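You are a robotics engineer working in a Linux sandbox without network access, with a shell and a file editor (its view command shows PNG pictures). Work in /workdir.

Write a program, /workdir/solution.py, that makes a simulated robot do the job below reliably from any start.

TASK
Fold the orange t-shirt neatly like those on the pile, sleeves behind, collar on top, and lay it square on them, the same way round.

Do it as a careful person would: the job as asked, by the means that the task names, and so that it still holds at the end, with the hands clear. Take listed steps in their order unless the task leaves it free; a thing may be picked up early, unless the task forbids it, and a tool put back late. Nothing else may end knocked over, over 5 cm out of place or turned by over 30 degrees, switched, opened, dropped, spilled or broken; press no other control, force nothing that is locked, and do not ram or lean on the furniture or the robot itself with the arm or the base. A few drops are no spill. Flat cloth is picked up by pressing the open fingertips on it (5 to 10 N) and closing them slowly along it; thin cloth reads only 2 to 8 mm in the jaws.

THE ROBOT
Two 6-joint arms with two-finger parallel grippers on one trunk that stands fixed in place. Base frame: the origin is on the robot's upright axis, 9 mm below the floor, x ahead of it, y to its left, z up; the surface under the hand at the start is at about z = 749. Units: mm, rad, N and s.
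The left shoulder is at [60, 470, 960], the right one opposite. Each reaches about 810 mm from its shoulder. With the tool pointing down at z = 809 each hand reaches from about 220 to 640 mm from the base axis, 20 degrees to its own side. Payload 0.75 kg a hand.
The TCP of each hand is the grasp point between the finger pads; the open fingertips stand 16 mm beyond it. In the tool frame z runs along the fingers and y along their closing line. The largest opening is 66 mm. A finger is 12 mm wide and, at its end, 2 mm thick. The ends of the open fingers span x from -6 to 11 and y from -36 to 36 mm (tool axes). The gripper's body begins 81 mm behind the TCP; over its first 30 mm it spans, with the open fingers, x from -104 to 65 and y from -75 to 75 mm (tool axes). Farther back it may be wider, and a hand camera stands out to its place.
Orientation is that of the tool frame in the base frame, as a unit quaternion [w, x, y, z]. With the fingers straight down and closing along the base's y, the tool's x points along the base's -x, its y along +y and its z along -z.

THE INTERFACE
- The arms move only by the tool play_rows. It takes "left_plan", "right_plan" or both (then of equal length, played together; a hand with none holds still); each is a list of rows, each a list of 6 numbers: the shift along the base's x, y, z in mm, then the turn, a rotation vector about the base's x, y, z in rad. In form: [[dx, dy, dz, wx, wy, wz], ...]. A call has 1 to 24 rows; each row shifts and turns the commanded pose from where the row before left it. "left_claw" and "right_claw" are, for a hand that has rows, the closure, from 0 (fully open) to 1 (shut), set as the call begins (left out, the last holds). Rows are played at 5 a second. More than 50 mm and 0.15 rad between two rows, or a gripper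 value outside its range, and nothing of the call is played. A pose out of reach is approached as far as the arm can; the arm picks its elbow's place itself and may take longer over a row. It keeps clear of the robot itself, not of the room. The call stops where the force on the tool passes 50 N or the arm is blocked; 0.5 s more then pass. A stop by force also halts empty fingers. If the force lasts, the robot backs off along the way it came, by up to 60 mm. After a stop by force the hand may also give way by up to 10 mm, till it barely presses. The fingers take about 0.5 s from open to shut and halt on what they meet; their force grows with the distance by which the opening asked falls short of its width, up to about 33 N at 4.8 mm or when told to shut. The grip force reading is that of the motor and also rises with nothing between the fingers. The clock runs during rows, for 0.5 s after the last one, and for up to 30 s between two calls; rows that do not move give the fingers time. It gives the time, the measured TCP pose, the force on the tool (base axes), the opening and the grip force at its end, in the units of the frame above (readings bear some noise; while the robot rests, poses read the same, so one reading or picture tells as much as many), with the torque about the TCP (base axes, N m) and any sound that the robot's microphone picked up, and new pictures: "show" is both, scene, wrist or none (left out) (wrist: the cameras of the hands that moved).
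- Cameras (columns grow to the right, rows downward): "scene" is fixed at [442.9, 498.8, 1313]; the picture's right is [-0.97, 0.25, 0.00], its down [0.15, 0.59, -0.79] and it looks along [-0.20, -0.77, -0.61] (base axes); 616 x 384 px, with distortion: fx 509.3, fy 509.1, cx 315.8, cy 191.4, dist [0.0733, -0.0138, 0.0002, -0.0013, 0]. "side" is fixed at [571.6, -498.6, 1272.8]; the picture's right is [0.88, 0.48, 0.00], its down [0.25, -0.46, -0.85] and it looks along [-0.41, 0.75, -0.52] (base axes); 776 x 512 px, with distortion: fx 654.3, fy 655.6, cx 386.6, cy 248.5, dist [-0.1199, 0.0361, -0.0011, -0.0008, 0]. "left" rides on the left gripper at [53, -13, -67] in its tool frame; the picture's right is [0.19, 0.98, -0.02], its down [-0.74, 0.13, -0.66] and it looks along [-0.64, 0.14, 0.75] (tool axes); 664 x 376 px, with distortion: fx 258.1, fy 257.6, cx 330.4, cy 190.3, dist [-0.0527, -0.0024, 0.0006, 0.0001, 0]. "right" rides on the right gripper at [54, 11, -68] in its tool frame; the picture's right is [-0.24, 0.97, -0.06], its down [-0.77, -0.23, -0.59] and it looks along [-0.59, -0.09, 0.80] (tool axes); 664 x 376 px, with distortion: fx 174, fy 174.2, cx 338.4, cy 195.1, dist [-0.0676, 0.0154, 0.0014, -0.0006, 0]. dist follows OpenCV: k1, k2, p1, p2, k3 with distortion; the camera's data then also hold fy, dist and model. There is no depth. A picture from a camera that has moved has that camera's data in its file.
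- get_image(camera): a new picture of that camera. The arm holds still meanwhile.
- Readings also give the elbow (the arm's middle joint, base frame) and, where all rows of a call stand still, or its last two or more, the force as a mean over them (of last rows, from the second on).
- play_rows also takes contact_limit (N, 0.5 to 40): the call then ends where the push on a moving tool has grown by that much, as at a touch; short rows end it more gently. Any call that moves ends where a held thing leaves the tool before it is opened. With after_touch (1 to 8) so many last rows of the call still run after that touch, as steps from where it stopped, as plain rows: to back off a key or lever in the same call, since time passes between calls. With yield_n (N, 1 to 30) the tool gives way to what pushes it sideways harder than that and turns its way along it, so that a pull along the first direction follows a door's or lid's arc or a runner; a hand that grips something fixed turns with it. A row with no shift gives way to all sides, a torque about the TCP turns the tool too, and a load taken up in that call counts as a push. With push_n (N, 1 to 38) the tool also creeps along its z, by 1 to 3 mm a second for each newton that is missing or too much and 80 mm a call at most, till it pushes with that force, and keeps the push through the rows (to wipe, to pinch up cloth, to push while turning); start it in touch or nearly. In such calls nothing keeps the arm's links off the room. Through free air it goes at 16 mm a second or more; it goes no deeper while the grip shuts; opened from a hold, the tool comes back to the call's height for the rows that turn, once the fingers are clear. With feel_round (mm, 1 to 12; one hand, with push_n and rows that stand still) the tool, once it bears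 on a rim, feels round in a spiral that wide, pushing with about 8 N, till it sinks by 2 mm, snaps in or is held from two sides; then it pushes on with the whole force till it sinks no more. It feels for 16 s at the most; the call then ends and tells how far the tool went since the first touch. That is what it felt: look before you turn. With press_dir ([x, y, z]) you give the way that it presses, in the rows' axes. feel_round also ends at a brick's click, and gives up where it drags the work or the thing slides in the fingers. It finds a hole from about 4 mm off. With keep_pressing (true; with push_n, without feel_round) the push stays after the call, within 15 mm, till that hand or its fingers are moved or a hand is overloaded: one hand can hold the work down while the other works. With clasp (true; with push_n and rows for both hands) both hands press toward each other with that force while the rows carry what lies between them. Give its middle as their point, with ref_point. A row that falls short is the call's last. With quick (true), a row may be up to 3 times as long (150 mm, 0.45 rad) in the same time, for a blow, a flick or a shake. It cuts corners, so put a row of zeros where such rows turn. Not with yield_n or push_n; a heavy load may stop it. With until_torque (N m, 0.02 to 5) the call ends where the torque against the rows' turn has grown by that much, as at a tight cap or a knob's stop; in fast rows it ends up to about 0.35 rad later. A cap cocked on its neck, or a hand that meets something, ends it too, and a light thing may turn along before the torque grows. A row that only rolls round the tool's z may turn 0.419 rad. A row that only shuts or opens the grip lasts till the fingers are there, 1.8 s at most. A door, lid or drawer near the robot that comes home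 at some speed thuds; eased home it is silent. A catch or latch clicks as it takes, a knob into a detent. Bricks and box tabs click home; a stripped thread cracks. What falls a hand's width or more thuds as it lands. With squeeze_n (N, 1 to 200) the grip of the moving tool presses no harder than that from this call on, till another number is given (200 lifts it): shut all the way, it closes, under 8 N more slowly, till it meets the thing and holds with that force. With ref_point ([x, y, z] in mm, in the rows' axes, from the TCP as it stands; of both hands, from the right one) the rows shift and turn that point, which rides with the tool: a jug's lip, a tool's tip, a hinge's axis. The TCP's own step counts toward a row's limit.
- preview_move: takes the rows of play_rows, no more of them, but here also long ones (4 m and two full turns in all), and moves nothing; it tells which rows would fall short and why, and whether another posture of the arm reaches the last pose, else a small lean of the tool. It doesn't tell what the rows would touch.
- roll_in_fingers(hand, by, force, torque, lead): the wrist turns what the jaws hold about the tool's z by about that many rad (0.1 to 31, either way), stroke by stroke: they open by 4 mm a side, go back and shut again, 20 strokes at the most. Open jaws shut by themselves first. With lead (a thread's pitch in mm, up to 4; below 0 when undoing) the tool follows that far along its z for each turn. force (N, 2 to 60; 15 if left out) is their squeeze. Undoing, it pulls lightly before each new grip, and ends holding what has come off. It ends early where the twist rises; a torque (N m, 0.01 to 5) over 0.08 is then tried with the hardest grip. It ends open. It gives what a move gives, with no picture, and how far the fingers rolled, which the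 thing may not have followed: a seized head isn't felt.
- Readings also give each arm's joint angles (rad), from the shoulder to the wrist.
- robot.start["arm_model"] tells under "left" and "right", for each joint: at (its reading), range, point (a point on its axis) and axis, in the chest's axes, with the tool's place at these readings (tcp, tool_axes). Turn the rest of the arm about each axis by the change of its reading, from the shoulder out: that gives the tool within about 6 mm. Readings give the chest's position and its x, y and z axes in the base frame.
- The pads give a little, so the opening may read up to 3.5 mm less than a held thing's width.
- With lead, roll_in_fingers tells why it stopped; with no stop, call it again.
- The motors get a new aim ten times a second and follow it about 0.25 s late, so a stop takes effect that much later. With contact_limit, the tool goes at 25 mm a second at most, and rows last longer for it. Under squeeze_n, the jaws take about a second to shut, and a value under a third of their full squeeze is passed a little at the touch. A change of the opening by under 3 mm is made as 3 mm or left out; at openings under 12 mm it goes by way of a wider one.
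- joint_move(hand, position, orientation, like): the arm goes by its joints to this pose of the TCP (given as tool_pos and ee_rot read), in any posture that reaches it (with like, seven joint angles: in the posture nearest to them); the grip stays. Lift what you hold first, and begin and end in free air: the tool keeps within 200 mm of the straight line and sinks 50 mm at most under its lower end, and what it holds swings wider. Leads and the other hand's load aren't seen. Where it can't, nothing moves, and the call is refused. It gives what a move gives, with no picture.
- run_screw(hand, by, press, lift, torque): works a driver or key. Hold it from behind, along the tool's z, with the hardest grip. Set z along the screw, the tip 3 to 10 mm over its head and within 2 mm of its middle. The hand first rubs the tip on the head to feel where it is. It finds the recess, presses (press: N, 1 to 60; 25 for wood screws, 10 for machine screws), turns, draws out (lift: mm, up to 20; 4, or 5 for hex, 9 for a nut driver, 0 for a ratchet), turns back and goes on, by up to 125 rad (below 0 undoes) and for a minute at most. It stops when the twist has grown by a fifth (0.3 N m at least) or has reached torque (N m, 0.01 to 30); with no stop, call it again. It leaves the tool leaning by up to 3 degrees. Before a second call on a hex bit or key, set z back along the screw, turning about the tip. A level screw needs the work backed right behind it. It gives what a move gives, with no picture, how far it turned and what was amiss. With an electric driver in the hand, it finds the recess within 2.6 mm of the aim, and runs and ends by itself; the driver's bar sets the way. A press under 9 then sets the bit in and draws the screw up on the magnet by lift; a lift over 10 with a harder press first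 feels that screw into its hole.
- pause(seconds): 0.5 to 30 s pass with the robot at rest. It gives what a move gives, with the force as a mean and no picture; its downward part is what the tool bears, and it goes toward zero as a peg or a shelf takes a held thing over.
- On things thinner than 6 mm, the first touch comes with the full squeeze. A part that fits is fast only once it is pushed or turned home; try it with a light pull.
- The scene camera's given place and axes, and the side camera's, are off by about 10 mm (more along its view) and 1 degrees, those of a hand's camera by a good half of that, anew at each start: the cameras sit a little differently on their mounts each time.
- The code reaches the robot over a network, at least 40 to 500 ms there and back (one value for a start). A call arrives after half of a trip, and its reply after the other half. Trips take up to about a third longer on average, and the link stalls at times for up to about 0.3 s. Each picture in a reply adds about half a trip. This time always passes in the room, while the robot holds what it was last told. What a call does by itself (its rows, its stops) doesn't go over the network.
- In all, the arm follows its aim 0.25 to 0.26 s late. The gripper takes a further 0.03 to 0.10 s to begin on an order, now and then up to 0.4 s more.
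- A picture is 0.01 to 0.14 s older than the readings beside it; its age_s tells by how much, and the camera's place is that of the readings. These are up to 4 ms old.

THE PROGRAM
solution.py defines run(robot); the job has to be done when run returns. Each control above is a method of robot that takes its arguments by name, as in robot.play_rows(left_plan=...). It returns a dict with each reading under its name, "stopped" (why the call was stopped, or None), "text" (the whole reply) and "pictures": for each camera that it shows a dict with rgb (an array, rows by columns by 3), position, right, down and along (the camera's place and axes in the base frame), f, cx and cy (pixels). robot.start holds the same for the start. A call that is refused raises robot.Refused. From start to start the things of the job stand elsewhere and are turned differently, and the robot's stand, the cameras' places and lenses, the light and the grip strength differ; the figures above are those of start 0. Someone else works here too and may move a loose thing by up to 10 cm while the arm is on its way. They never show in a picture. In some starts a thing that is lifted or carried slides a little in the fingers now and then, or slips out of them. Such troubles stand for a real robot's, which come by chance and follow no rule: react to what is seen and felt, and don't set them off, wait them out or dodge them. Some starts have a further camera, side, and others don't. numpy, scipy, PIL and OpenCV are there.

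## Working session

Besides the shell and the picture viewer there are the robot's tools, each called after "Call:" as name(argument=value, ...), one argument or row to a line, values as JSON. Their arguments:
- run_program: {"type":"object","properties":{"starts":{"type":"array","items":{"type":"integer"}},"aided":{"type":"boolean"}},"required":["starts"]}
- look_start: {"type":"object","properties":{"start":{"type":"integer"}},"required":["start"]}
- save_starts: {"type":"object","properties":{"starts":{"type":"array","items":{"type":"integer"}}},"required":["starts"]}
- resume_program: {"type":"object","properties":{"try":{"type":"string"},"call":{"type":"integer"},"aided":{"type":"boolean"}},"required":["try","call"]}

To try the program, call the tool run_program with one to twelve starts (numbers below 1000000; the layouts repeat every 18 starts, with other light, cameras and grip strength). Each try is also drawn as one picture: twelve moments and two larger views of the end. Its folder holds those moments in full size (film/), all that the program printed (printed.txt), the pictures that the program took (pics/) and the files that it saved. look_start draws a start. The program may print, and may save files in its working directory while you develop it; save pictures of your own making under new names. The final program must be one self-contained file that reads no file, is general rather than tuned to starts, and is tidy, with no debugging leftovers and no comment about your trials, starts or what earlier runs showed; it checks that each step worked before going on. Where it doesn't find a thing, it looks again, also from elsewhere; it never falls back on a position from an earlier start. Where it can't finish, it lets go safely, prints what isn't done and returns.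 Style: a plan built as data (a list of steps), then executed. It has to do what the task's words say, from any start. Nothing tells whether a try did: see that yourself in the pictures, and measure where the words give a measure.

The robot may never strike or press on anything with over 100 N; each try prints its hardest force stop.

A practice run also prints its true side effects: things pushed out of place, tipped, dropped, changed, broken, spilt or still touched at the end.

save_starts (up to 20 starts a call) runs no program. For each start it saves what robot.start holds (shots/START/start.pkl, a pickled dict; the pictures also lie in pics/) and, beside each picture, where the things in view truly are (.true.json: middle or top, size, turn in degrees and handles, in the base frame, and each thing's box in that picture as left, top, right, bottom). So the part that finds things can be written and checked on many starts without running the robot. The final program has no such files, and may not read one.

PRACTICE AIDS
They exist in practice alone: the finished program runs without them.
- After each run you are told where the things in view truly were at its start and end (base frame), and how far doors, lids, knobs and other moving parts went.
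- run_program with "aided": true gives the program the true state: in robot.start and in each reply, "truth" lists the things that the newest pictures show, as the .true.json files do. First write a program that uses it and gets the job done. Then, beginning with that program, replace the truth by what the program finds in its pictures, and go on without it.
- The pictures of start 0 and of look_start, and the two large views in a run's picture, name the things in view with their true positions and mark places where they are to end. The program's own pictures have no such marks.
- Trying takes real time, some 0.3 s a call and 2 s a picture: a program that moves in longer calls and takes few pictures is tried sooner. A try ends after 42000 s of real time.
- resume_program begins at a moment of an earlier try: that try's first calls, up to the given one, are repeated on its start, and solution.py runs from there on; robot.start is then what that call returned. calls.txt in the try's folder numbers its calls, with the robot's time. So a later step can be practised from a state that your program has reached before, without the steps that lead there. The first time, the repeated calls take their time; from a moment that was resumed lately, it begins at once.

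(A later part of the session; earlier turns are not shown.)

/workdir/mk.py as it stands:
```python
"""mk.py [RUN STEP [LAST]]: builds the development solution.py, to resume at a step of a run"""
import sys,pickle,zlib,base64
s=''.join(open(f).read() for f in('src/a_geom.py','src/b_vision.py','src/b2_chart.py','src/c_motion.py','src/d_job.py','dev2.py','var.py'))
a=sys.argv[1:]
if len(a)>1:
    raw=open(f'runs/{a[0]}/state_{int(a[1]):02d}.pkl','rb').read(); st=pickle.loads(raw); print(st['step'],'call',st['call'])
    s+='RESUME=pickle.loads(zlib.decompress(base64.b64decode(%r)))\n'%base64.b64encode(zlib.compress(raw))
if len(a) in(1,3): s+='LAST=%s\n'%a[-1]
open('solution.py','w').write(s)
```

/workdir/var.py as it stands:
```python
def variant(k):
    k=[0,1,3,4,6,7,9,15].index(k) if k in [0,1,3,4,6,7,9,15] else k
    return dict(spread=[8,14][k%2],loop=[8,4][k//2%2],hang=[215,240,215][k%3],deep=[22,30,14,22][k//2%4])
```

View /workdir/v/m.png

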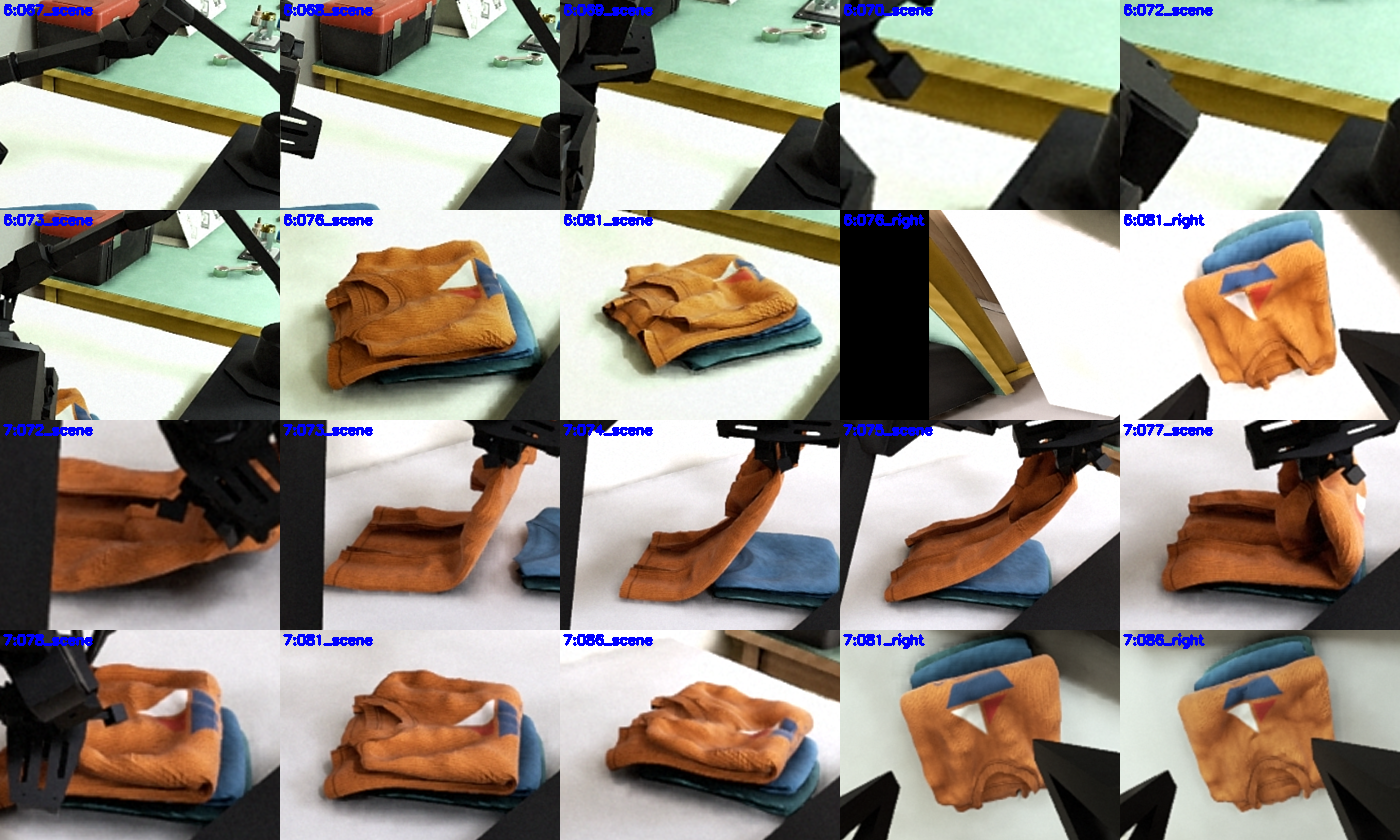

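```bash
cd /workdir && cat > l2 <<'E'
#!/bin/sh
grep -v TRUE | sed -E 's/<[a-z_<]*//; s/ t [0-9.]+//; s/ rot \[[^]]*\]//; s/ q \[[^]]*\]//; s/\. / /g; s/\.\]/]/g; s/ +/ /g; s/\[ /[/g; s/ [0-9]+$//; s/ aim//' | cut -c1-${1:-110}
E
chmod +x l2; for k in 0 1; do grep 'shift<pinch' runs/024_start$k/log.txt | ./l2; done; sed -n '/STEP slide the pile/,$p' runs/024_start9/log.txt | grep -v ' l t' | ./l2 | sed -n '5,17p'; grep -h 'moved?' runs/024_*/log.txt | awk '$3>0.4{printf "%s/%s ",$3,$4}'; echo; grep -h ' slide_pile<' runs/024_start{6,7,15}/log.txt | ./l2 | awk 'NR%3'| cut -c1-100 | head -10; python ov.py 024 2shirt 0,1,15 1.4
```

```text
21 shift l [284 217 741] err [3.6 -2.6 10.7] z [4 -0 -100] Fz 11.1 w 2.5
21 shift r [339 -60 744] err [1.7 0.5 7.3] z [4 -0 -100] Fz 5.2 w 0.0
30 shift l [275 221 740] err [4.5 -1.2 11.4] z [4 -0 -100] Fz 12.3 w 2.5
30 shift r [324 -57 744] err [-4.5 3.2 7.4] z [10 -1 -100] Fz 5.0 w 0.0
40 shift l [271 230 745] err [1.2 -1.8 7.7] z [4 -1 -100] Fz 5.9 w 2.5
40 shift r [310 -50 744] err [4 0.6 7.9] z [-1 0 -100] Fz 6.4 w 0.0
19 shift l [282 212 732] err [3.4 -2.2 9 ] z [4 -0 -100] Fz 8.8 w 5.1
19 shift r [338 -63 729] err [4.7 1.5 11.6] z [4 -0 -100] Fz 10.7 w 0.0
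28 shift l [271 212 729] err [3.6 -3.9 11.6] z [4 -0 -100] Fz 12.1 w 2.7
28 shift r [322 -64 732] err [-6.9 2.7 8.2] z [10 -1 -100] Fz 10.0 w 0.0
60 swing r [551 -317 845] err [-1.8 0.7 7.9] z [0 0 -100] Fz 1.8 w 66.0
# moved? 0.1 0.0 @60 t145
61 slide_pile r [551 -317 770] err [1.8 -0.1 9.4] z [0 0 -100] Fz 3.1 w 66.0
62 slide_pile r [326 -97 770] err [0.7 -7.1 5 ] z [0 0 -100] Fz 1.9 w 66.0
63 slide_pile r [326 -97 860] err [0.7 -5.6 -5.1] z [0 0 -100] Fz -2.3 w 66.0
64 swing r [294 -142 1022] err [3.9 2 -1.3] z [0 0 -100] Fz -2.5 w 66.0
# fetched Box(378,-181 16.4° 202x174) [-9.5 -80.6] -19.7 @64 t155
# TROUBLE check @64 t155
# STEP slide the pile within reach of both hands @64 t155
65 swing r [382 -180 845] err [0.6 4.7 11.2] z [0 0 -100] Fz 2.0 w 66.0
# moved? 0.0 0.0 @65 t158
66 slide_pile r [382 -180 770] err [-1.4 -2.2 11.5] z [0 0 -100] Fz 1.8 w 66.0
67 slide_pile r [333 -92 770] err [0.9 -7.8 2.4] z [0 0 -100] Fz 1.8 w 66.0
0.6/0.7 5.4/0.0 5.1/0.0 0.7/2.5 8.3/0.2 8.5/0.1 8.3/0.1 0.6/0.0 0.9/0.0 2.6/0.0 1.8/0.4 0.9/4.5 1.5/2.9 1.8/0.6 1.2/5.5 1.3/3.3 9.8/1.0 5.6/0.0 0.9/8.2 
53 slide_pile r [412 -424 775] err [1.4 -0 7.7] z [0 0 -100] Fz 3.6 w 65.7
54 slide_pile r [343 -96 775] err [3.6 -7.3 1 ] z [0 0 -100] Fz 2.1 w 65.7
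72 slide_pile r [346 -127 761] err [3.7 1.9 14.9] z [0 0 -100] Fz 13.9 w 65.7
73 slide_pile r [416 -442 761] err [-0.2 8.2 12.9] z [0 0 -100] Fz 20.7 w 66.1
58 slide_pile r [352 -403 765] err [0.7 0.1 9.1] z [0 0 -100] Fz 2.6 w 65.9
59 slide_pile r [337 -92 765] err [-0 -9.9 2 ] z [0 0 -100] Fz 2.8 w 65.9
76 slide_pile r [342 -120 751] err [1.2 3.3 14.8] z [0 0 -100] Fz 13.5 w 65.9
77 slide_pile r [352 -421 751] err [7.6 16.8 16 ] z [0 0 -100] Fz 20.5 w 65.4
58 slide_pile r [618 -289 766] err [-0.8 -0.9 5.9] z [5 4 -100] Fz 3.3 w 65.6
59 slide_pile r [322 -101 766] err [0.6 -3.5 7 ] z [0 0 -100] Fz 1.3 w 65.6
0 6.152755900787141 [[5.0, -172.0], [9.0, 159.0], [347.0, 244.0], [341.0, -245.0], [432.0, 5.0]]
1 5.467706876085501 [[4.0, -171.0], [7.0, 159.0], [340.0, 252.0], [348.0, -243.0], [434.0, 6.0]]
15 9.392882629136267 [[1.0, -171.0], [21.0, 157.0], [341.0, 244.0], [338.0, -244.0], [429.0, 1.0]]
```

View /workdir/v/m.png

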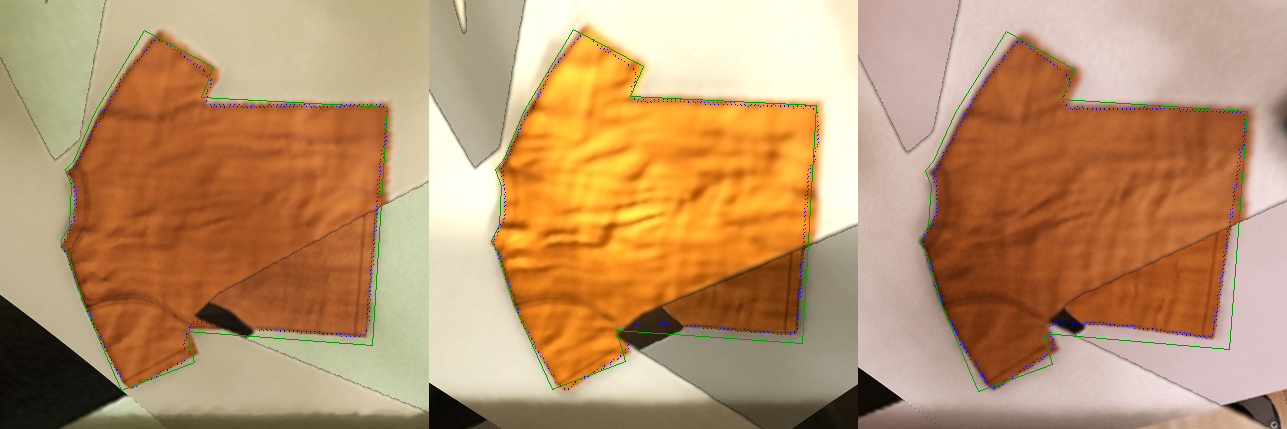

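```bash
cd /workdir && wc -l src/*.py dev2.py var.py mk.py && cat src/a_geom.py src/c_motion.py
```

```text
  194 src/a_geom.py
   88 src/b2_chart.py
  198 src/b_vision.py
  110 src/c_motion.py
  391 src/d_job.py
   93 dev2.py
    3 var.py
    9 mk.py
 1086 total
"""Folds the orange t-shirt like those on the pile and lays it square on them."""
import re
from collections import namedtuple
from contextlib import suppress

import cv2
import numpy as np
from scipy import ndimage
from scipy.interpolate import PchipInterpolator
from scipy.optimize import least_squares
from scipy.spatial.transform import Rotation as Rot

HANDS = ("left", "right")
SIDE = {"left": 1, "right": -1}
TIP = 16.0                  # fingertips beyond the TCP, mm
JAW = 66.0                  # largest opening, mm
DEG = np.pi / 180
UP = np.array([0.0, 0.0, 1.0])
DOWN = Rot.from_matrix(np.diag([-1.0, 1.0, -1.0]))

Pose = namedtuple("Pose", "tip rot")        # fingertips' middle and tool axes


class Failed(Exception):
    """A step did not work."""


# ---------------------------------------------------------------- geometry

def unit(angle):
    return np.array([np.cos(angle), np.sin(angle)])


def wrap(angle):
    return (angle + np.pi) % (2 * np.pi) - np.pi


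def heading(v):
    return np.arctan2(v[1], v[0])


def normed(v):
    return v / (np.linalg.norm(v) + 1e-9)


def above(place, z):
    return np.array([place[0], place[1], z], float)


def yawed(angle):
    """Fingers straight down, the hand's camera looking toward this heading."""
    return Rot.from_rotvec(angle * UP) * DOWN


def lean(direction, angle):
    """The turn that swings downward fingers toward a level direction."""
    return Rot.from_rotvec(angle * normed(np.array([direction[1], -direction[0], 0.0])))


class Frame:
    """A frame in the table's plane: u runs along its heading, v to the left of it."""

    def __init__(self, origin, angle):
        self.origin, self.angle = np.array(origin, float), angle
        self.axes = np.array([unit(angle), unit(angle + np.pi / 2)])

    def at(self, u, v):
        return self.origin + np.array([u, v]) @ self.axes

    def local(self, points):
        return (np.asarray(points) - self.origin) @ self.axes.T

    def moved(self, u, v=0.0, turn=0.0):
        return Frame(self.at(u, v), self.angle + turn)

    def toward(self, other, share):
        return Frame(self.origin + share * (other.origin - self.origin),
                     self.angle + share * wrap(other.angle - self.angle))

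    def near(self, other, mm, degrees):
        return (np.linalg.norm(other.origin - self.origin) < mm
                and abs(wrap(other.angle - self.angle)) < degrees * DEG)


def curve(keys):
    """Key rows, from the first on, with a smoothly fitting row between each two."""
    return PchipInterpolator(np.arange(len(keys)), np.array(keys, float))(np.arange(1, 2 * len(keys) - 1) / 2)


def outline_distance(polygon, points):
    """Signed distance of points from a clockwise polygon, positive outside."""
    edge = np.roll(polygon, -1, 0) - polygon
    rel = points[:, None] - polygon
    along = np.clip((rel * edge).sum(2) / (edge * edge).sum(1), 0, 1)
    gap = rel - along[..., None] * edge
    k = (gap * gap).sum(2).argmin(1)
    gap, edge = gap[np.arange(len(points)), k], edge[k]
    return np.linalg.norm(gap, axis=1) * np.sign(edge[:, 0] * gap[:, 1] - edge[:, 1] * gap[:, 0])


# ---------------------------------------------------------------- arms

class Arm:
    """One arm's reach, and how far its readings and its camera are off."""

    # Joint zeros (deg), sag at shoulder and wrist (deg), shift of the tool (mm),
    # shift (mm) and turn (deg) of the camera on its bracket.
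    SPREAD = np.array([0.7, 0.7, 0.7, 2.5, 2.5, 2.5, 0.4, 0.4, 4, 4, 4, 6, 6, 8, 0.35, 0.35, 0.35])

    def __init__(self, start, hand):
        model = start["arm_model"][hand]
        joints = np.array(model["point"]) + start["chest position"]
        self.shoulder = joints[1]
        self.upper = np.linalg.norm(joints[3] - joints[1])
        self.fore = np.linalg.norm(joints[5] - joints[3])
        self.hand = np.linalg.norm(np.array(model["tcp"]) - model["point"][5]) + TIP
        self.home = self.joint_effects(read_pose(start, hand))
        self.errors = np.zeros(len(self.SPREAD))

    def wrist(self, pose):
        """The wrist's place, from the shoulder."""
        return pose.tip - self.hand * pose.rot.apply(UP) - self.shoulder

    def upper_arm_slope(self, wrist):
        span = np.linalg.norm(wrist)
        cosine = (self.upper ** 2 + span ** 2 - self.fore ** 2) / (2 * self.upper * span)
        return np.arcsin(wrist[2] / span) + np.arccos(np.clip(cosine, -1, 1))

    def reaches(self, pose):
        wrist = self.wrist(pose)
        return (np.linalg.norm(wrist) < 0.95 * (self.upper + self.fore)
                and self.upper_arm_slope(wrist) > 11 * DEG)

    def within_reach(self, pose, level_jaws=False):
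        """The pose, leaned outward no more than the reach needs; with level_jaws, about the closing line."""
        if self.reaches(pose):
            return pose
        fingers, away = pose.rot.apply(UP), pose.tip - self.shoulder
        farthest = lean(away, np.interp(away[2], (-180, -80), (43, 75)) * DEG).apply(-UP)
        axis = normed(np.cross(fingers, farthest))
        if level_jaws:
            closing = pose.rot.apply([0, 1, 0])
            axis = closing * np.sign(closing @ axis)
        for angle in np.linspace(0, np.arccos(min(1, fingers @ farthest)), 40):
            leaned = Pose(pose.tip, Rot.from_rotvec(angle * axis) * pose.rot)
            if self.reaches(leaned):
                break
        return leaned

    def nearest_on_table(self, place):
        """The place nearest to this one at which the fingers can press on the table."""
        way = np.maximum(place, (270, -np.inf)) - self.shoulder[:2]         # the robot's stand is in the way
        return self.shoulder[:2] + min(1, 685 / np.linalg.norm(way)) * way

    def spell(self, pose):
        """A pose as place, lean and heading, the heading within half a turn of the arm's."""
        fingers = pose.rot.apply(UP)
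        tilt = lean(fingers, np.arccos(np.clip(-fingers[2], -1, 1)))
        azimuth = heading(self.wrist(pose))
        yaw = heading((tilt.inv() * pose.rot).apply([-1, 0, 0]))
        return np.r_[pose.tip, tilt.as_rotvec(), azimuth + wrap(yaw - azimuth)]

    def joint_effects(self, pose):
        """The tool's turn and shift for a degree of each joint zero and of each sag."""
        wrist, tool = self.wrist(pose), pose.rot.apply(UP)
        out, slope = normed(wrist * [1, 1, 0]), self.upper_arm_slope(wrist)
        elbow = self.upper * (np.cos(slope) * out + np.sin(slope) * UP)
        fore, pitch = normed(wrist - elbow), np.cross(UP, out)
        axes = np.array([UP, pitch, pitch, fore, normed(np.cross(fore, tool)), tool,
                         pitch * (wrist @ out - 450) / 400, np.cross(UP, tool)])
        pivots = np.array([0 * UP, 0 * UP, elbow, wrist, wrist, wrist, 0 * UP, wrist])
        return axes * DEG, np.cross(axes, pose.tip - self.shoulder - pivots) * DEG

    def offset(self, effects):
        """The turn and the shift that lead from the read pose to the true one."""
        joints = self.errors[:8] + [0, 0, 0, 0, 0, 0, 0.6, 0.7]
        return (Rot.from_rotvec(joints @ effects[0]),
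                joints @ (effects[1] - self.home[1]) + self.errors[8:11])

    def true_pose(self, read):
        turn, shift = self.offset(self.joint_effects(read))
        return Pose(read.tip + shift, turn * read.rot)

    def as_read(self, true):
        turn, shift = self.offset(self.joint_effects(true))
        return Pose(true.tip - shift, turn.inv() * true.rot)


def read_pose(reply, hand):
    w, x, y, z = reply[hand + "_ee_rot"]
    rot = Rot.from_quat([x, y, z, w])
    return Pose(np.array(reply[hand + "_tool_pos"]) + TIP * rot.apply(UP), rot)


# ---------------------------------------------------------------- motion

class Stopped(Failed):
    """The robot ended a move early."""


class Hands:
    """Moves the hands through true poses and keeps the newest readings."""

    NO_TRIM = Pose(np.zeros(3), Rot.identity())

    def __init__(self, robot):
        self.robot, self.reply = robot, robot.start
        self.arms = {hand: Arm(robot.start, hand) for hand in HANDS}
        self.sent = {hand: read_pose(robot.start, hand) for hand in HANDS}
        self.aim = {hand: self.pose(hand) for hand in HANDS}
        self.trim = {hand: self.NO_TRIM for hand in HANDS}      # makes up for the soft joints
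        self.scene_errors = np.zeros(6)

    def pose(self, hand):
        return self.arms[hand].true_pose(read_pose(self.reply, hand))

    def opening(self, hand):
        return self.reply[hand + "_grip_width"]

    def push(self, hand):
        return self.reply[hand + "_contact_force"][2]

    def views(self):
        """The newest pictures of the hands' cameras and of the scene camera."""
        pictures = self.reply["pictures"]
        views = [View(hand, pictures[hand], np.zeros(6), self.arms[hand], read_pose(self.reply, hand))
                 for hand in HANDS if hand in pictures]
        return views + [View("scene", pictures["scene"], self.scene_errors)] if "scene" in pictures else views

    def rows_to(self, poses, pace):
        """Rows that take each hand on to its pose, equally many for all."""
        steps = {}
        for hand, pose in poses.items():
            arm, trim, old = self.arms[hand], self.trim[hand], self.sent[hand]
            self.aim[hand] = arm.within_reach(pose)
            read = arm.as_read(self.aim[hand])
            new = self.sent[hand] = Pose(read.tip + trim.tip, trim.rot * read.rot)
            shift = new.tip - old.tip - TIP * (new.rot.apply(UP) - old.rot.apply(UP))
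            steps[hand] = np.r_[shift, (new.rot * old.rot.inv()).as_rotvec()]
        count = 1 + int(max(max(np.linalg.norm(step[:3]) / pace, np.linalg.norm(step[3:]) / 0.14)
                            for step in steps.values()))
        return [{hand: (step / count).tolist() for hand, step in steps.items()}] * count

    def follow(self, path, opening=None, pace=45, hold=0, show="none"):
        """Plays a path, a list of poses by hand, setting the opening (mm) as it begins."""
        hands = list(path[0])
        rows = [(k, row) for k, poses in enumerate(path) for row in self.rows_to(poses, pace)]
        rows += [(len(path), {hand: [0.0] * 6 for hand in hands})] * hold
        claws = {} if opening is None else {hand + "_claw": 1 - opening / JAW for hand in hands}
        for first in range(0, len(rows), 24):
            plans = {hand + "_plan": [row[hand] for _, row in rows[first:first + 24]] for hand in hands}
            last = first + 24 >= len(rows)
            self.reply = self.robot.play_rows(show=show if last else "none", **plans, **claws)
            short = re.search(r"row (\d+): [^()]*short by ([\d.]+) mm", self.reply["text"])
            if self.reply["stopped"] or short:
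                for hand in hands:
                    self.sent[hand], self.aim[hand] = read_pose(self.reply, hand), self.pose(hand)
                    self.trim[hand] = self.NO_TRIM
                if self.reply["stopped"] or float(short[2]) > 25:
                    raise Stopped(self.reply["stopped"] or "an arm can't reach its pose")
                note("TROUBLE short", short[0])
                rest = path[rows[first + int(short[1]) - 1][0] + 1:]
                if rest or not last:
                    self.follow(rest or [{hand: self.aim[hand] for hand in hands}], opening, pace, hold, show)
                return

    def go(self, poses, **how):
        self.follow([poses], **how)

    def shift(self, hands, by=(0, 0, 0), **how):
        self.go({hand: Pose(self.aim[hand].tip + by, self.aim[hand].rot) for hand in hands}, **how)

    def swing(self, poses, **how):
        """Goes through free air, turning each wrist the way round that its range allows."""
        path = [{}, {}, {}]
        for hand, pose in poses.items():
            first, last = (self.arms[hand].spell(end) for end in (self.aim[hand], pose))
            for stage, x in zip(path, np.linspace(first, last, 4)[1:]):
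                stage[hand] = Pose(x[:3], Rot.from_rotvec(x[3:6]) * yawed(x[6]))
            self.trim[hand] = self.NO_TRIM
        self.follow(path, **how)

    def true_up(self, hands, axes=(1, 1, 0)):
        """From the next move on, makes up for how far the hands now rest from their aims."""
        for hand in hands:
            aim, pose, trim = self.aim[hand], self.pose(hand), self.trim[hand]
            shift = trim.tip + 0.7 * (aim.tip - pose.tip) * axes
            turn = trim.rot.as_rotvec() + 0.8 * (aim.rot * pose.rot.inv()).as_rotvec()
            self.trim[hand] = Pose(np.clip(shift, -20, 20), Rot.from_rotvec(np.clip(turn, -0.08, 0.08)))

    def press(self, hands, depth, force):
        """Sinks the hands by about depth, then on until each pushes with about this force."""
        sink = {hand: depth for hand in hands}
        for _ in range(7):
            self.go({hand: Pose(self.aim[hand].tip - sink[hand] * UP, self.aim[hand].rot)
                     for hand in sink}, pace=16)
            missing = {hand: force - self.push(hand) for hand in hands}
            sink = {hand: np.clip(0.8 * lack, -6, 6) for hand, lack in missing.items() if not -6 < lack < 2}
            if not sink:
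                return
        raise Failed("the fingers found no surface to press on")
```

```bash
cd /workdir && cat src/d_job.py
```

```text
# ---------------------------------------------------------------- the job

# Heights over the table (mm) between which each thing's edge is looked for.
FLAT, STRIP, PILE, ON_PILE = (2,), (3, 9), (14, 30), (43, 50)
PILE_TOP = 41.0

# Where the hands look from to measure the flat shirt: x, y aside, height, heading inward, lean.
MEASURING_POSES = [(300, 150, 380, 20, 5), (260, 130, 260, 0, 10), (450, 140, 200, -90, -25),
                   (330, 140, 150, 0, 0), (330, 220, 120, 90, 10), (520, 220, 150, 130, 0),
                   (420, 250, 330, 90, 15)]
WORK_MIDDLE = np.array([460.0, 50.0])

# Leans (deg), tried in turn, that set one fingertip on the table while the other stands on the cloth.
PINCH_TILTS = (2.5, 5.5, -0.5)


class Job:
    """What is known of the shirt and the pile, with the moves that fold and the checks that follow them."""

    def __init__(self, robot):
        self.hands = Hands(robot)
        self.table = 740.0          # a first guess; measured with the shirt
        self.shirt = None           # frame in the hem's middle, headed toward the collar
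        self.scale = np.ones(2)
        self.cloth = None           # the shirt's patch, as last seen
        self.pile = None            # the pile's box, headed toward the collars
        self.pile_patch = None
        self.home = None            # the frame in which the pile belongs
        self.width = None           # what the shirt is folded to
        self.misses = dict.fromkeys(HANDS, 0)       # pinches in a row that came up empty

    # ------------------------------------------------ looking

    def spot(self, place, colour, heights, within=200):
        """The patch nearest to a place in the newest pictures, or None."""
        patches = find_patches(self.hands.views(), colour, self.table + np.array(heights))
        patches = sorted(patches, key=lambda patch: np.linalg.norm(patch.middle - place))
        return patches[0] if patches and np.linalg.norm(patches[0].middle - place) < within else None

    def survey(self, place, colour, heights):
        """Looks at a place with both hands, from elsewhere too if the thing doesn't show."""
        for x, aside, height in ((340, 210, 300), (270, 270, 360), (430, 260, 300)):
            poses = {}
            for hand in HANDS:
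                tip = np.array([x, place[1] + SIDE[hand] * aside, self.table + height])
                way = place - tip[:2]
                tilt = np.arctan2(np.linalg.norm(way) + 55, height + 90) - 38 * DEG
                poses[hand] = Pose(tip, lean(way, tilt) * yawed(heading(way)))
            self.hands.swing(poses, opening=JAW, show="both")
            patch = self.spot(place, colour, heights)
            if patch:
                return patch
        raise Failed("the cameras don't show the cloth")

    def look_down(self, frame):
        """Looks at a folded shirt's place from above, between the right hand's fingers."""
        yaw = wrap(2 * frame.angle) / 2
        pose = Pose(above(frame.origin - 50 * unit(yaw), self.table + 280), yawed(yaw))
        parked = Pose(np.array([300, 280, self.table + 300]), yawed(-1.2))
        self.hands.swing({"left": parked, "right": pose}, opening=JAW, show="both")

    def measure_shirt(self):
        """Measures the flat shirt from many sides, and by it the errors of the arms and cameras."""
        hands, sightings = self.hands, []
        for errors in [hands.scene_errors] + [arm.errors for arm in hands.arms.values()]:
            errors[:] = 0
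        for spot in MEASURING_POSES:
            x, aside, height, inward, tilt = spot
            yaws = {hand: -SIDE[hand] * inward * DEG for hand in HANDS}
            hands.swing({hand: Pose(np.array([x, 30 + SIDE[hand] * aside, self.table + height]),
                                    lean(unit(yaw), tilt * DEG) * yawed(yaw)) for hand, yaw in yaws.items()},
                        opening=JAW, hold=1, show="both" if spot is MEASURING_POSES[-1] else "wrist")
            for view in hands.views():
                rays = view.edge_rays(view.blobs_near(orange_mask(view.rgb), self.table, WORK_MIDDLE, 380), 6)
                if len(rays) > 20:
                    sightings.append((view, rays))
        if len(sightings) < 6:
            raise Failed("the cameras don't show the orange shirt")
        points = np.vstack([view.on_plane(rays, self.table)[0] for view, rays in sightings])
        guesses = [Frame(np.median(points, axis=0), turn * DEG).moved(-LENGTH / 2) for turn in range(0, 360, 45)]
        rough = place_shirt(points, 1, guesses)[0]
        shirt, z, scale, misses = calibrate(hands.arms.values(), sightings, rough, self.table)
        note("cal", shirt.origin, shirt.angle / DEG, z, scale * 100, np.array(misses))
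        if max(misses) > 4:
            raise Failed("the pictures of the shirt don't agree")
        self.shirt, self.table, self.scale = shirt, z - FLAT[0], scale
        self.cloth = (self.spot(shirt.at(LENGTH / 2, 0), orange_mask, FLAT)
                      or self.survey(shirt.at(LENGTH / 2, 0), orange_mask, FLAT))

    def find_pile(self):
        """Finds the pile where it belongs, its size and the end at which its collars lie."""
        places = [self.home] if self.home else []
        for place in places + [Frame((420, -380), -0.5), Frame((330, -520), -1.0), Frame((580, -300), 0)]:
            for within in (300, 80):
                self.look_down(place)
                patch = self.spot(place.origin, pile_mask, PILE, within)
                if not patch:
                    break
                box = fit_box(patch, 0)
                if box.width > box.length:
                    box = fit_box(patch, box.frame.angle + np.pi / 2)
                place = box.frame
            if patch and 0.4 < box.length / LENGTH < 0.6 and 0.33 < box.width / LENGTH < 0.5:
                break
        else:
            raise Failed("the cameras don't show the pile")
        front, rear = collar_marks(self.hands.views()[0], box, self.table + PILE_TOP)
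        note("pile", box, front * 1000, rear * 1000)
        if rear > 1.3 * front:
            box = box._replace(frame=box.frame.moved(0, turn=np.pi))
        self.pile, self.pile_patch, self.home = box, patch, box.frame
        self.width = self.width or np.clip(box.width, 172, 184)

    def see_shirt(self, folds):
        """Finds the shirt again after so many side folds; gives its width below the sleeves."""
        self.cloth = self.survey(self.shirt.at(LENGTH / 2, 0), orange_mask, STRIP if folds == 2 else FLAT)
        if folds == 2:
            box = fit_box(self.cloth, self.shirt.angle)
            note("strip", box, [self.between_edges(box.frame, u)[1] * 2 // 1 for u in (-180, -90, 0, 90, 160)])
            if box.width < self.width + 45:
                self.shirt = box.frame.moved(-box.length / 2)
                return box.width
        folds = min(folds, 1)
        guesses = [self.shirt, Frame(self.cloth.middle, self.shirt.angle).moved(-LENGTH / 2, 45 * folds)]
        self.shirt, fold, miss = place_shirt(self.cloth.edge, self.scale, guesses, *[self.width / 2] * folds)
        note("shirt", self.shirt.origin, self.shirt.angle / DEG, fold, miss)
        return 2 * max(self.between_edges(self.shirt, u)[1] for u in (50, 200))

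    # ------------------------------------------------ handling cloth

    def hover(self, poses, opening, patch):
        """Brings the hands over their places, and makes sure that the cloth still lies there."""
        self.hands.swing(poses, opening=opening, show="both")
        if has_moved(patch, self.hands.views()):
            raise Failed("the cloth was moved")
        self.hands.true_up(poses)

    def empty_hands(self):
        return [hand for hand in HANDS if self.hands.opening(hand) < 0.7]

    def pinch(self, rise=0.0):
        self.hands.shift(HANDS, rise * UP, opening=0, hold=2, pace=5, show=SHOW)
        for hand in self.empty_hands():
            self.misses[hand] += 1
        if self.empty_hands():
            raise Failed("the fingers closed on nothing")
        self.misses = dict.fromkeys(HANDS, 0)

    def haul(self, *stages, pace=40):
        """Takes held cloth along paths; if a hand loses it on the way, the other lays it back."""
        done = [dict(self.hands.aim)]
        for stage in stages:
            if self.empty_hands():
                self.hands.follow(done[::-1], pace=pace)
                raise Failed("the cloth slipped out of the fingers")
            self.hands.follow(stage, pace=pace, show=SHOW2)
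            done += stage

    def let_go(self):
        """Opens the hands a little and lifts those that are near the table."""
        for hand in HANDS:
            with suppress(Stopped):
                self.hands.shift([hand], opening=max(24, self.hands.opening(hand)), hold=1)
        for hand, aim in list(self.hands.aim.items()):
            with suppress(Stopped):
                self.hands.shift([hand], max(0, self.table + 130 - aim.tip[2]) * UP, pace=30)

    def at_sides(self, frame, u, height, v, skew, tilt, roll):
        """Both hands at u and v to either side, leaning inward by tilt and ahead by skew, rolled (deg)."""
        poses = {}
        for hand, side in SIDE.items():
            inward = frame.angle - side * (90 - skew) * DEG
            poses[hand] = Pose(above(frame.at(u, side * v), self.table + height),
                               lean(unit(inward), tilt * DEG) * yawed(inward + side * roll * DEG))
        return poses

    def level(self, poses):
        """The poses leaned into reach so that both fingertips of a hand stay equally high."""
        return {hand: self.hands.arms[hand].within_reach(pose, True) for hand, pose in poses.items()}

    def between_edges(self, frame, u):
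        """The frame midway between the cloth's side edges at u, and how far they lie from it."""
        edges = side_edges(self.cloth, frame, u)
        return frame.moved(u, (edges["left"] - edges["right"]) / 2), (edges["left"] + edges["right"]) / 2

    # ------------------------------------------------ the side folds

    def slide_shirt(self, folds, goal, presses, yaws, bulge=(0, 0)):
        """Presses on the shirt with both hands and slides it, kept taut, into the frame goal."""
        start, end = self.shirt.moved(LENGTH / 2), goal.moved(LENGTH / 2)
        for frame in (goal, self.shirt):
            presses = {hand: frame.local(self.hands.arms[hand].nearest_on_table(frame.at(*press)))
                       for hand, press in presses.items()}
        apart = normed(presses["left"] - presses["right"])

        def poses(share, heights):
            frame = start.toward(end, share)
            frame = Frame(frame.origin + np.sin(np.pi * share) * np.array(bulge), frame.angle).moved(-LENGTH / 2)
            turn, spread = wrap(frame.angle - end.angle), VAR["spread"] * share ** 0.4 * apart
            return self.level({hand: Pose(above(frame.at(*presses[hand] + side * spread), heights[hand]),
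                                          yawed(yaws[hand] * DEG + turn)) for hand, side in SIDE.items()})

        self.hover(poses(0, dict.fromkeys(HANDS, self.table + 60)), 40, self.cloth)
        self.hands.press(HANDS, 62 - 3 * folds, 6)
        heights = {hand: self.hands.aim[hand].tip[2] for hand in HANDS}
        stages = 6 + int(abs(wrap(end.angle - start.angle)) / 0.16)
        self.shirt = goal
        self.hands.follow([poses(share, heights) for share in np.linspace(0, 1, stages + 1)[1:]])
        self.hands.shift(HANDS, 70 * UP)

    def shirt_slid(self, folds, goal, **_):
        self.see_shirt(folds)
        return self.shirt.moved(LENGTH / 2).near(goal.moved(LENGTH / 2), 40, 12)

    def fold_side(self, side):
        """Pinches the hem's corner and the cuff on one side and lays them over onto the back."""
        opening, bite = 36, 23
        shirt, out = self.shirt, side * unit(self.shirt.angle + np.pi / 2)
        edges = {"left": self.scale * (315, 238), "right": self.scale * (45, 166)}
        yaws = {"left": shirt.angle - np.pi, "right": shirt.angle}
        drawn = shirt.moved(0, side * opening / 2)      # the closing fingers draw the shirt outward

        def poses(turn, height, tilt=0.0, inward=0.0):
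            result = {}
            for hand, (u, v) in edges.items():
                radius = v - bite - self.width / 2 - VAR["loop"]
                place = drawn.at(u, side * (v - bite - radius * (1 - np.cos(turn)) - inward))
                result[hand] = Pose(above(place, self.table + height + 0.8 * radius * np.sin(turn)),
                                    lean(out, tilt * DEG) * yawed(yaws[hand]))
            return result

        self.hover(self.level({hand: poses(0, 40, -PINCH_TILTS[self.misses[hand] % 3])[hand] for hand in HANDS}),
                   opening, self.cloth)
        self.hands.press(HANDS, 46, 9)
        self.pinch(1)
        arc = [poses(np.pi * t, 5 + 10 * t, 30 * max(0, 2 * t - 1)) for t in np.linspace(0, 1, 13)[1:]]
        self.shirt = drawn
        self.haul(arc[:4], arc[4:])
        self.hands.shift(HANDS, opening=20, hold=1)
        self.hands.follow([poses(np.pi, 25, 22, 30), poses(np.pi, 80, 15, 45)], pace=20)

    def side_folded(self, side):
        if side > 0:
            return self.see_shirt(1) < CUT["hem"][1] + self.width / 2 + 35
        return self.see_shirt(2) < self.width + 35

    # ------------------------------------------------ the pile

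    def slide_pile(self, goal, depth):
        """Presses the right hand's open fingers into the pile, down to depth, and slides it into the frame goal."""
        start, end = self.pile.frame.moved(5), goal.moved(5)
        end.origin += 18 * normed(end.origin - start.origin)        # the soft pile trails the fingers
        turn = wrap(end.angle - start.angle)
        middle_yaw = wrap(2 * (start.angle + turn / 2)) / 2
        swerve = 0.45 * max(0, end.local(start.origin)[0]) * end.axes[0]        # round the shirt's collar

        def pose(share, height):
            tip = above(start.toward(end, share).origin - np.sin(np.pi * share) * swerve, self.table + height)
            return self.level({"right": Pose(tip, yawed(middle_yaw + (share - 0.5) * turn))})

        parked = Pose(np.array([300, 280, self.table + 300]), yawed(-1.2))
        self.hover({"left": parked, **pose(0, depth + 75)}, JAW, self.pile_patch)
        self.hands.go(pose(0, depth), pace=20, show=SHOW2)
        self.pile = self.pile._replace(frame=goal)
        self.hands.follow([pose(share, depth) for share in np.linspace(0, 1, 9)[1:]], pace=30, show=SHOW2)
        self.hands.go(pose(1, depth + 90))

    def pile_goal(self):
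        """Where the pile lies in line with the folded strip, collar to collar."""
        return self.shirt.moved(LENGTH + 20 + self.pile.length / 2, turn=np.pi)

    def fetch_pile(self):
        if self.pile.frame is self.home:
            self.find_pile()
        self.slide_pile(self.pile_goal(), 28)

    def pile_fetched(self):
        if self.pile.frame is self.home:
            return False
        self.look_down(self.pile.frame)
        self.pile_patch = (self.spot(self.pile.frame.origin, pile_mask, PILE)
                           or self.survey(self.pile.frame.origin, pile_mask, PILE))
        self.pile = fit_box(self.pile_patch, self.pile.frame.angle)
        note("fetched", self.pile, self.pile_goal().local(self.pile.frame.origin), wrap(self.pile.frame.angle - self.pile_goal().angle) / DEG)
        return self.pile.frame.near(self.pile_goal(), 35, 15)

    def fold_onto_pile(self):
        """Draws the strip by its shoulders up onto the pile, as far as its hem, and lays the upper half back over."""
        strip, grip, opening = fit_box(self.cloth, self.shirt.angle + np.pi), 34, 44
        lane, half = self.between_edges(strip.frame, grip - strip.length / 2)
        self.hover(self.level(self.at_sides(lane, 0, 40, half + 12 - opening / 2, 2, 12, -70)), opening, self.cloth)
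        self.hands.press(HANDS, 38, 7)
        self.pinch(-4)
        v, edge, hang = half - 8, self.pile.frame.moved(self.pile.length / 2), VAR["hang"]
        top, back = PILE_TOP + hang, hang + grip - strip.length - 50
        rows = curve([(0, 8, v, 2, 12, -70), (0, 70, v, 5, 18, -50), (-15, 140, v, 5, 28, -35),
                      (-70, top - 40, v, 5, 34, -20)])
        ahead = edge.local(lane.origin)[0]
        lift = [self.at_sides(lane.toward(edge.moved(ahead), (k / 5) ** 2), *row) for k, row in enumerate(rows)]
        self.haul(lift[:2], lift[2:], [self.at_sides(edge, back / 2, top, v, 0, 34, 0)], pace=30)
        self.hands.go(self.at_sides(edge, back, top, v, -5, 34, 25), pace=25, show="both")
        along, across = edge.local(self.spot(self.pile.frame.origin, orange_mask, (PILE_TOP,), 400).edge).T
        hem = np.median(along[(along > -60) & (np.abs(across) < 60)])
        note("hem", hem)
        pull = min(0, -8 - hem)
        back, end = back + pull, hem + pull + 16 - grip
        lay = [self.at_sides(edge, u, PILE_TOP + height, *rest) for u, height, *rest in curve(
            [(back, hang, v, -5, 34, 25), (end - 195, 195, v, 0, 34, 20), (end - 140, 168, v, 2, 34, 20),
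             (end - 90, 128, v, 4, 34, 30), (end - 35, 72, v, 6, 36, 55), (end + 6, 24, v, 8, 38, 85)])]
        self.haul([self.at_sides(edge, back, top, v, -5, 34, 25)], lay[:5], lay[5:], pace=30)
        self.hands.shift(HANDS, opening=20, hold=1)
        self.hands.follow([self.at_sides(edge, end + 6, PILE_TOP + 32, v + 34, 8, 38, 85),
                           self.at_sides(edge, end, PILE_TOP + 95, v + 55, 8, 30, 85)], pace=25)

    def see_stack(self):
        """The box of the folded shirt on the pile."""
        self.look_down(self.pile.frame)
        self.pile_patch = (self.spot(self.pile.frame.origin, orange_mask, ON_PILE)
                           or self.survey(self.pile.frame.origin, orange_mask, ON_PILE))
        return fit_box(self.pile_patch, self.pile.frame.angle)

    def folded_on_pile(self):
        packet = self.see_stack()
        note("stacked", packet, self.pile.frame.local(packet.frame.origin), wrap(packet.frame.angle - self.pile.frame.angle) / DEG)
        return True

    def return_pile(self):
        self.slide_pile(self.home, VAR["deep"])

    def pile_returned(self):
        self.pile = self.see_stack()
        note("returned", self.pile, self.home.local(self.pile.frame.origin), wrap(self.pile.frame.angle - self.home.angle) / DEG)
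        return True or self.pile.frame.near(self.home, 28, 15)


# ---------------------------------------------------------------- the plan

Step = namedtuple("Step", "name act check details", defaults=(None, {}))


def make_plan():
    return [
        Step("measure the shirt", Job.measure_shirt),
        Step("measure the pile", Job.find_pile),
        Step("turn the shirt crosswise", Job.slide_shirt, Job.shirt_slid,
             dict(folds=0, goal=Frame((518, -122), 91 * DEG), bulge=(10, 30),
                  presses={"left": (385, 65), "right": (65, -50)}, yaws={"left": 50, "right": 75})),
        Step("fold in the near side", Job.fold_side, Job.side_folded, dict(side=1)),
        Step("draw the shirt nearer", Job.slide_shirt, Job.shirt_slid,
             dict(folds=1, goal=Frame((325, -130), 90 * DEG),
                  presses={"left": (360, 45), "right": (60, 45)}, yaws={"left": -40, "right": 55})),
        Step("fold in the far side", Job.fold_side, Job.side_folded, dict(side=-1)),
        Step("turn the collar toward the robot", Job.slide_shirt, Job.shirt_slid,
             dict(folds=2, goal=Frame((675, -25), 162 * DEG),
                  presses={"left": (370, 0), "right": (105, 20)}, yaws={"left": 15, "right": 55})),
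        Step("make room for the pile", Job.slide_shirt, Job.shirt_slid,
             dict(folds=2, goal=Frame((780, 245), -139 * DEG),
                  presses={"left": (115, -15), "right": (370, 25)}, yaws={"left": -5, "right": 60})),
        Step("slide the pile within reach of both hands", Job.fetch_pile, Job.pile_fetched),
        Step("fold the shirt in half on the pile", Job.fold_onto_pile, Job.folded_on_pile),
        Step("slide the pile back to its place", Job.return_pile, Job.pile_returned),
    ]


def carry_out(job, step, tries=3):
    """Does a step, again if need be, until its check holds."""
    for _ in range(tries):
        trouble = None
        note("STEP", step.name)
        try:
            step.act(job, **step.details)
        except Failed as failure:
            trouble = failure
            note("TROUBLE", failure)
            job.let_go()
        if step.check(job, **step.details) if step.check else not trouble:
            return
        note("TROUBLE check")
    raise trouble or Failed("it doesn't look right afterwards")


def run(robot):
    job, plan = Job(robot), make_plan()
    for number, step in enumerate(plan):
        try:
            carry_out(job, step)
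        except (Failed, robot.Refused) as failure:
            print(f"Could not {step.name}: {failure}.")
            print("Not done: " + "; ".join(left.name for left in plan[number:]) + ".")
            return
    print("The orange shirt lies folded on the pile.")
```

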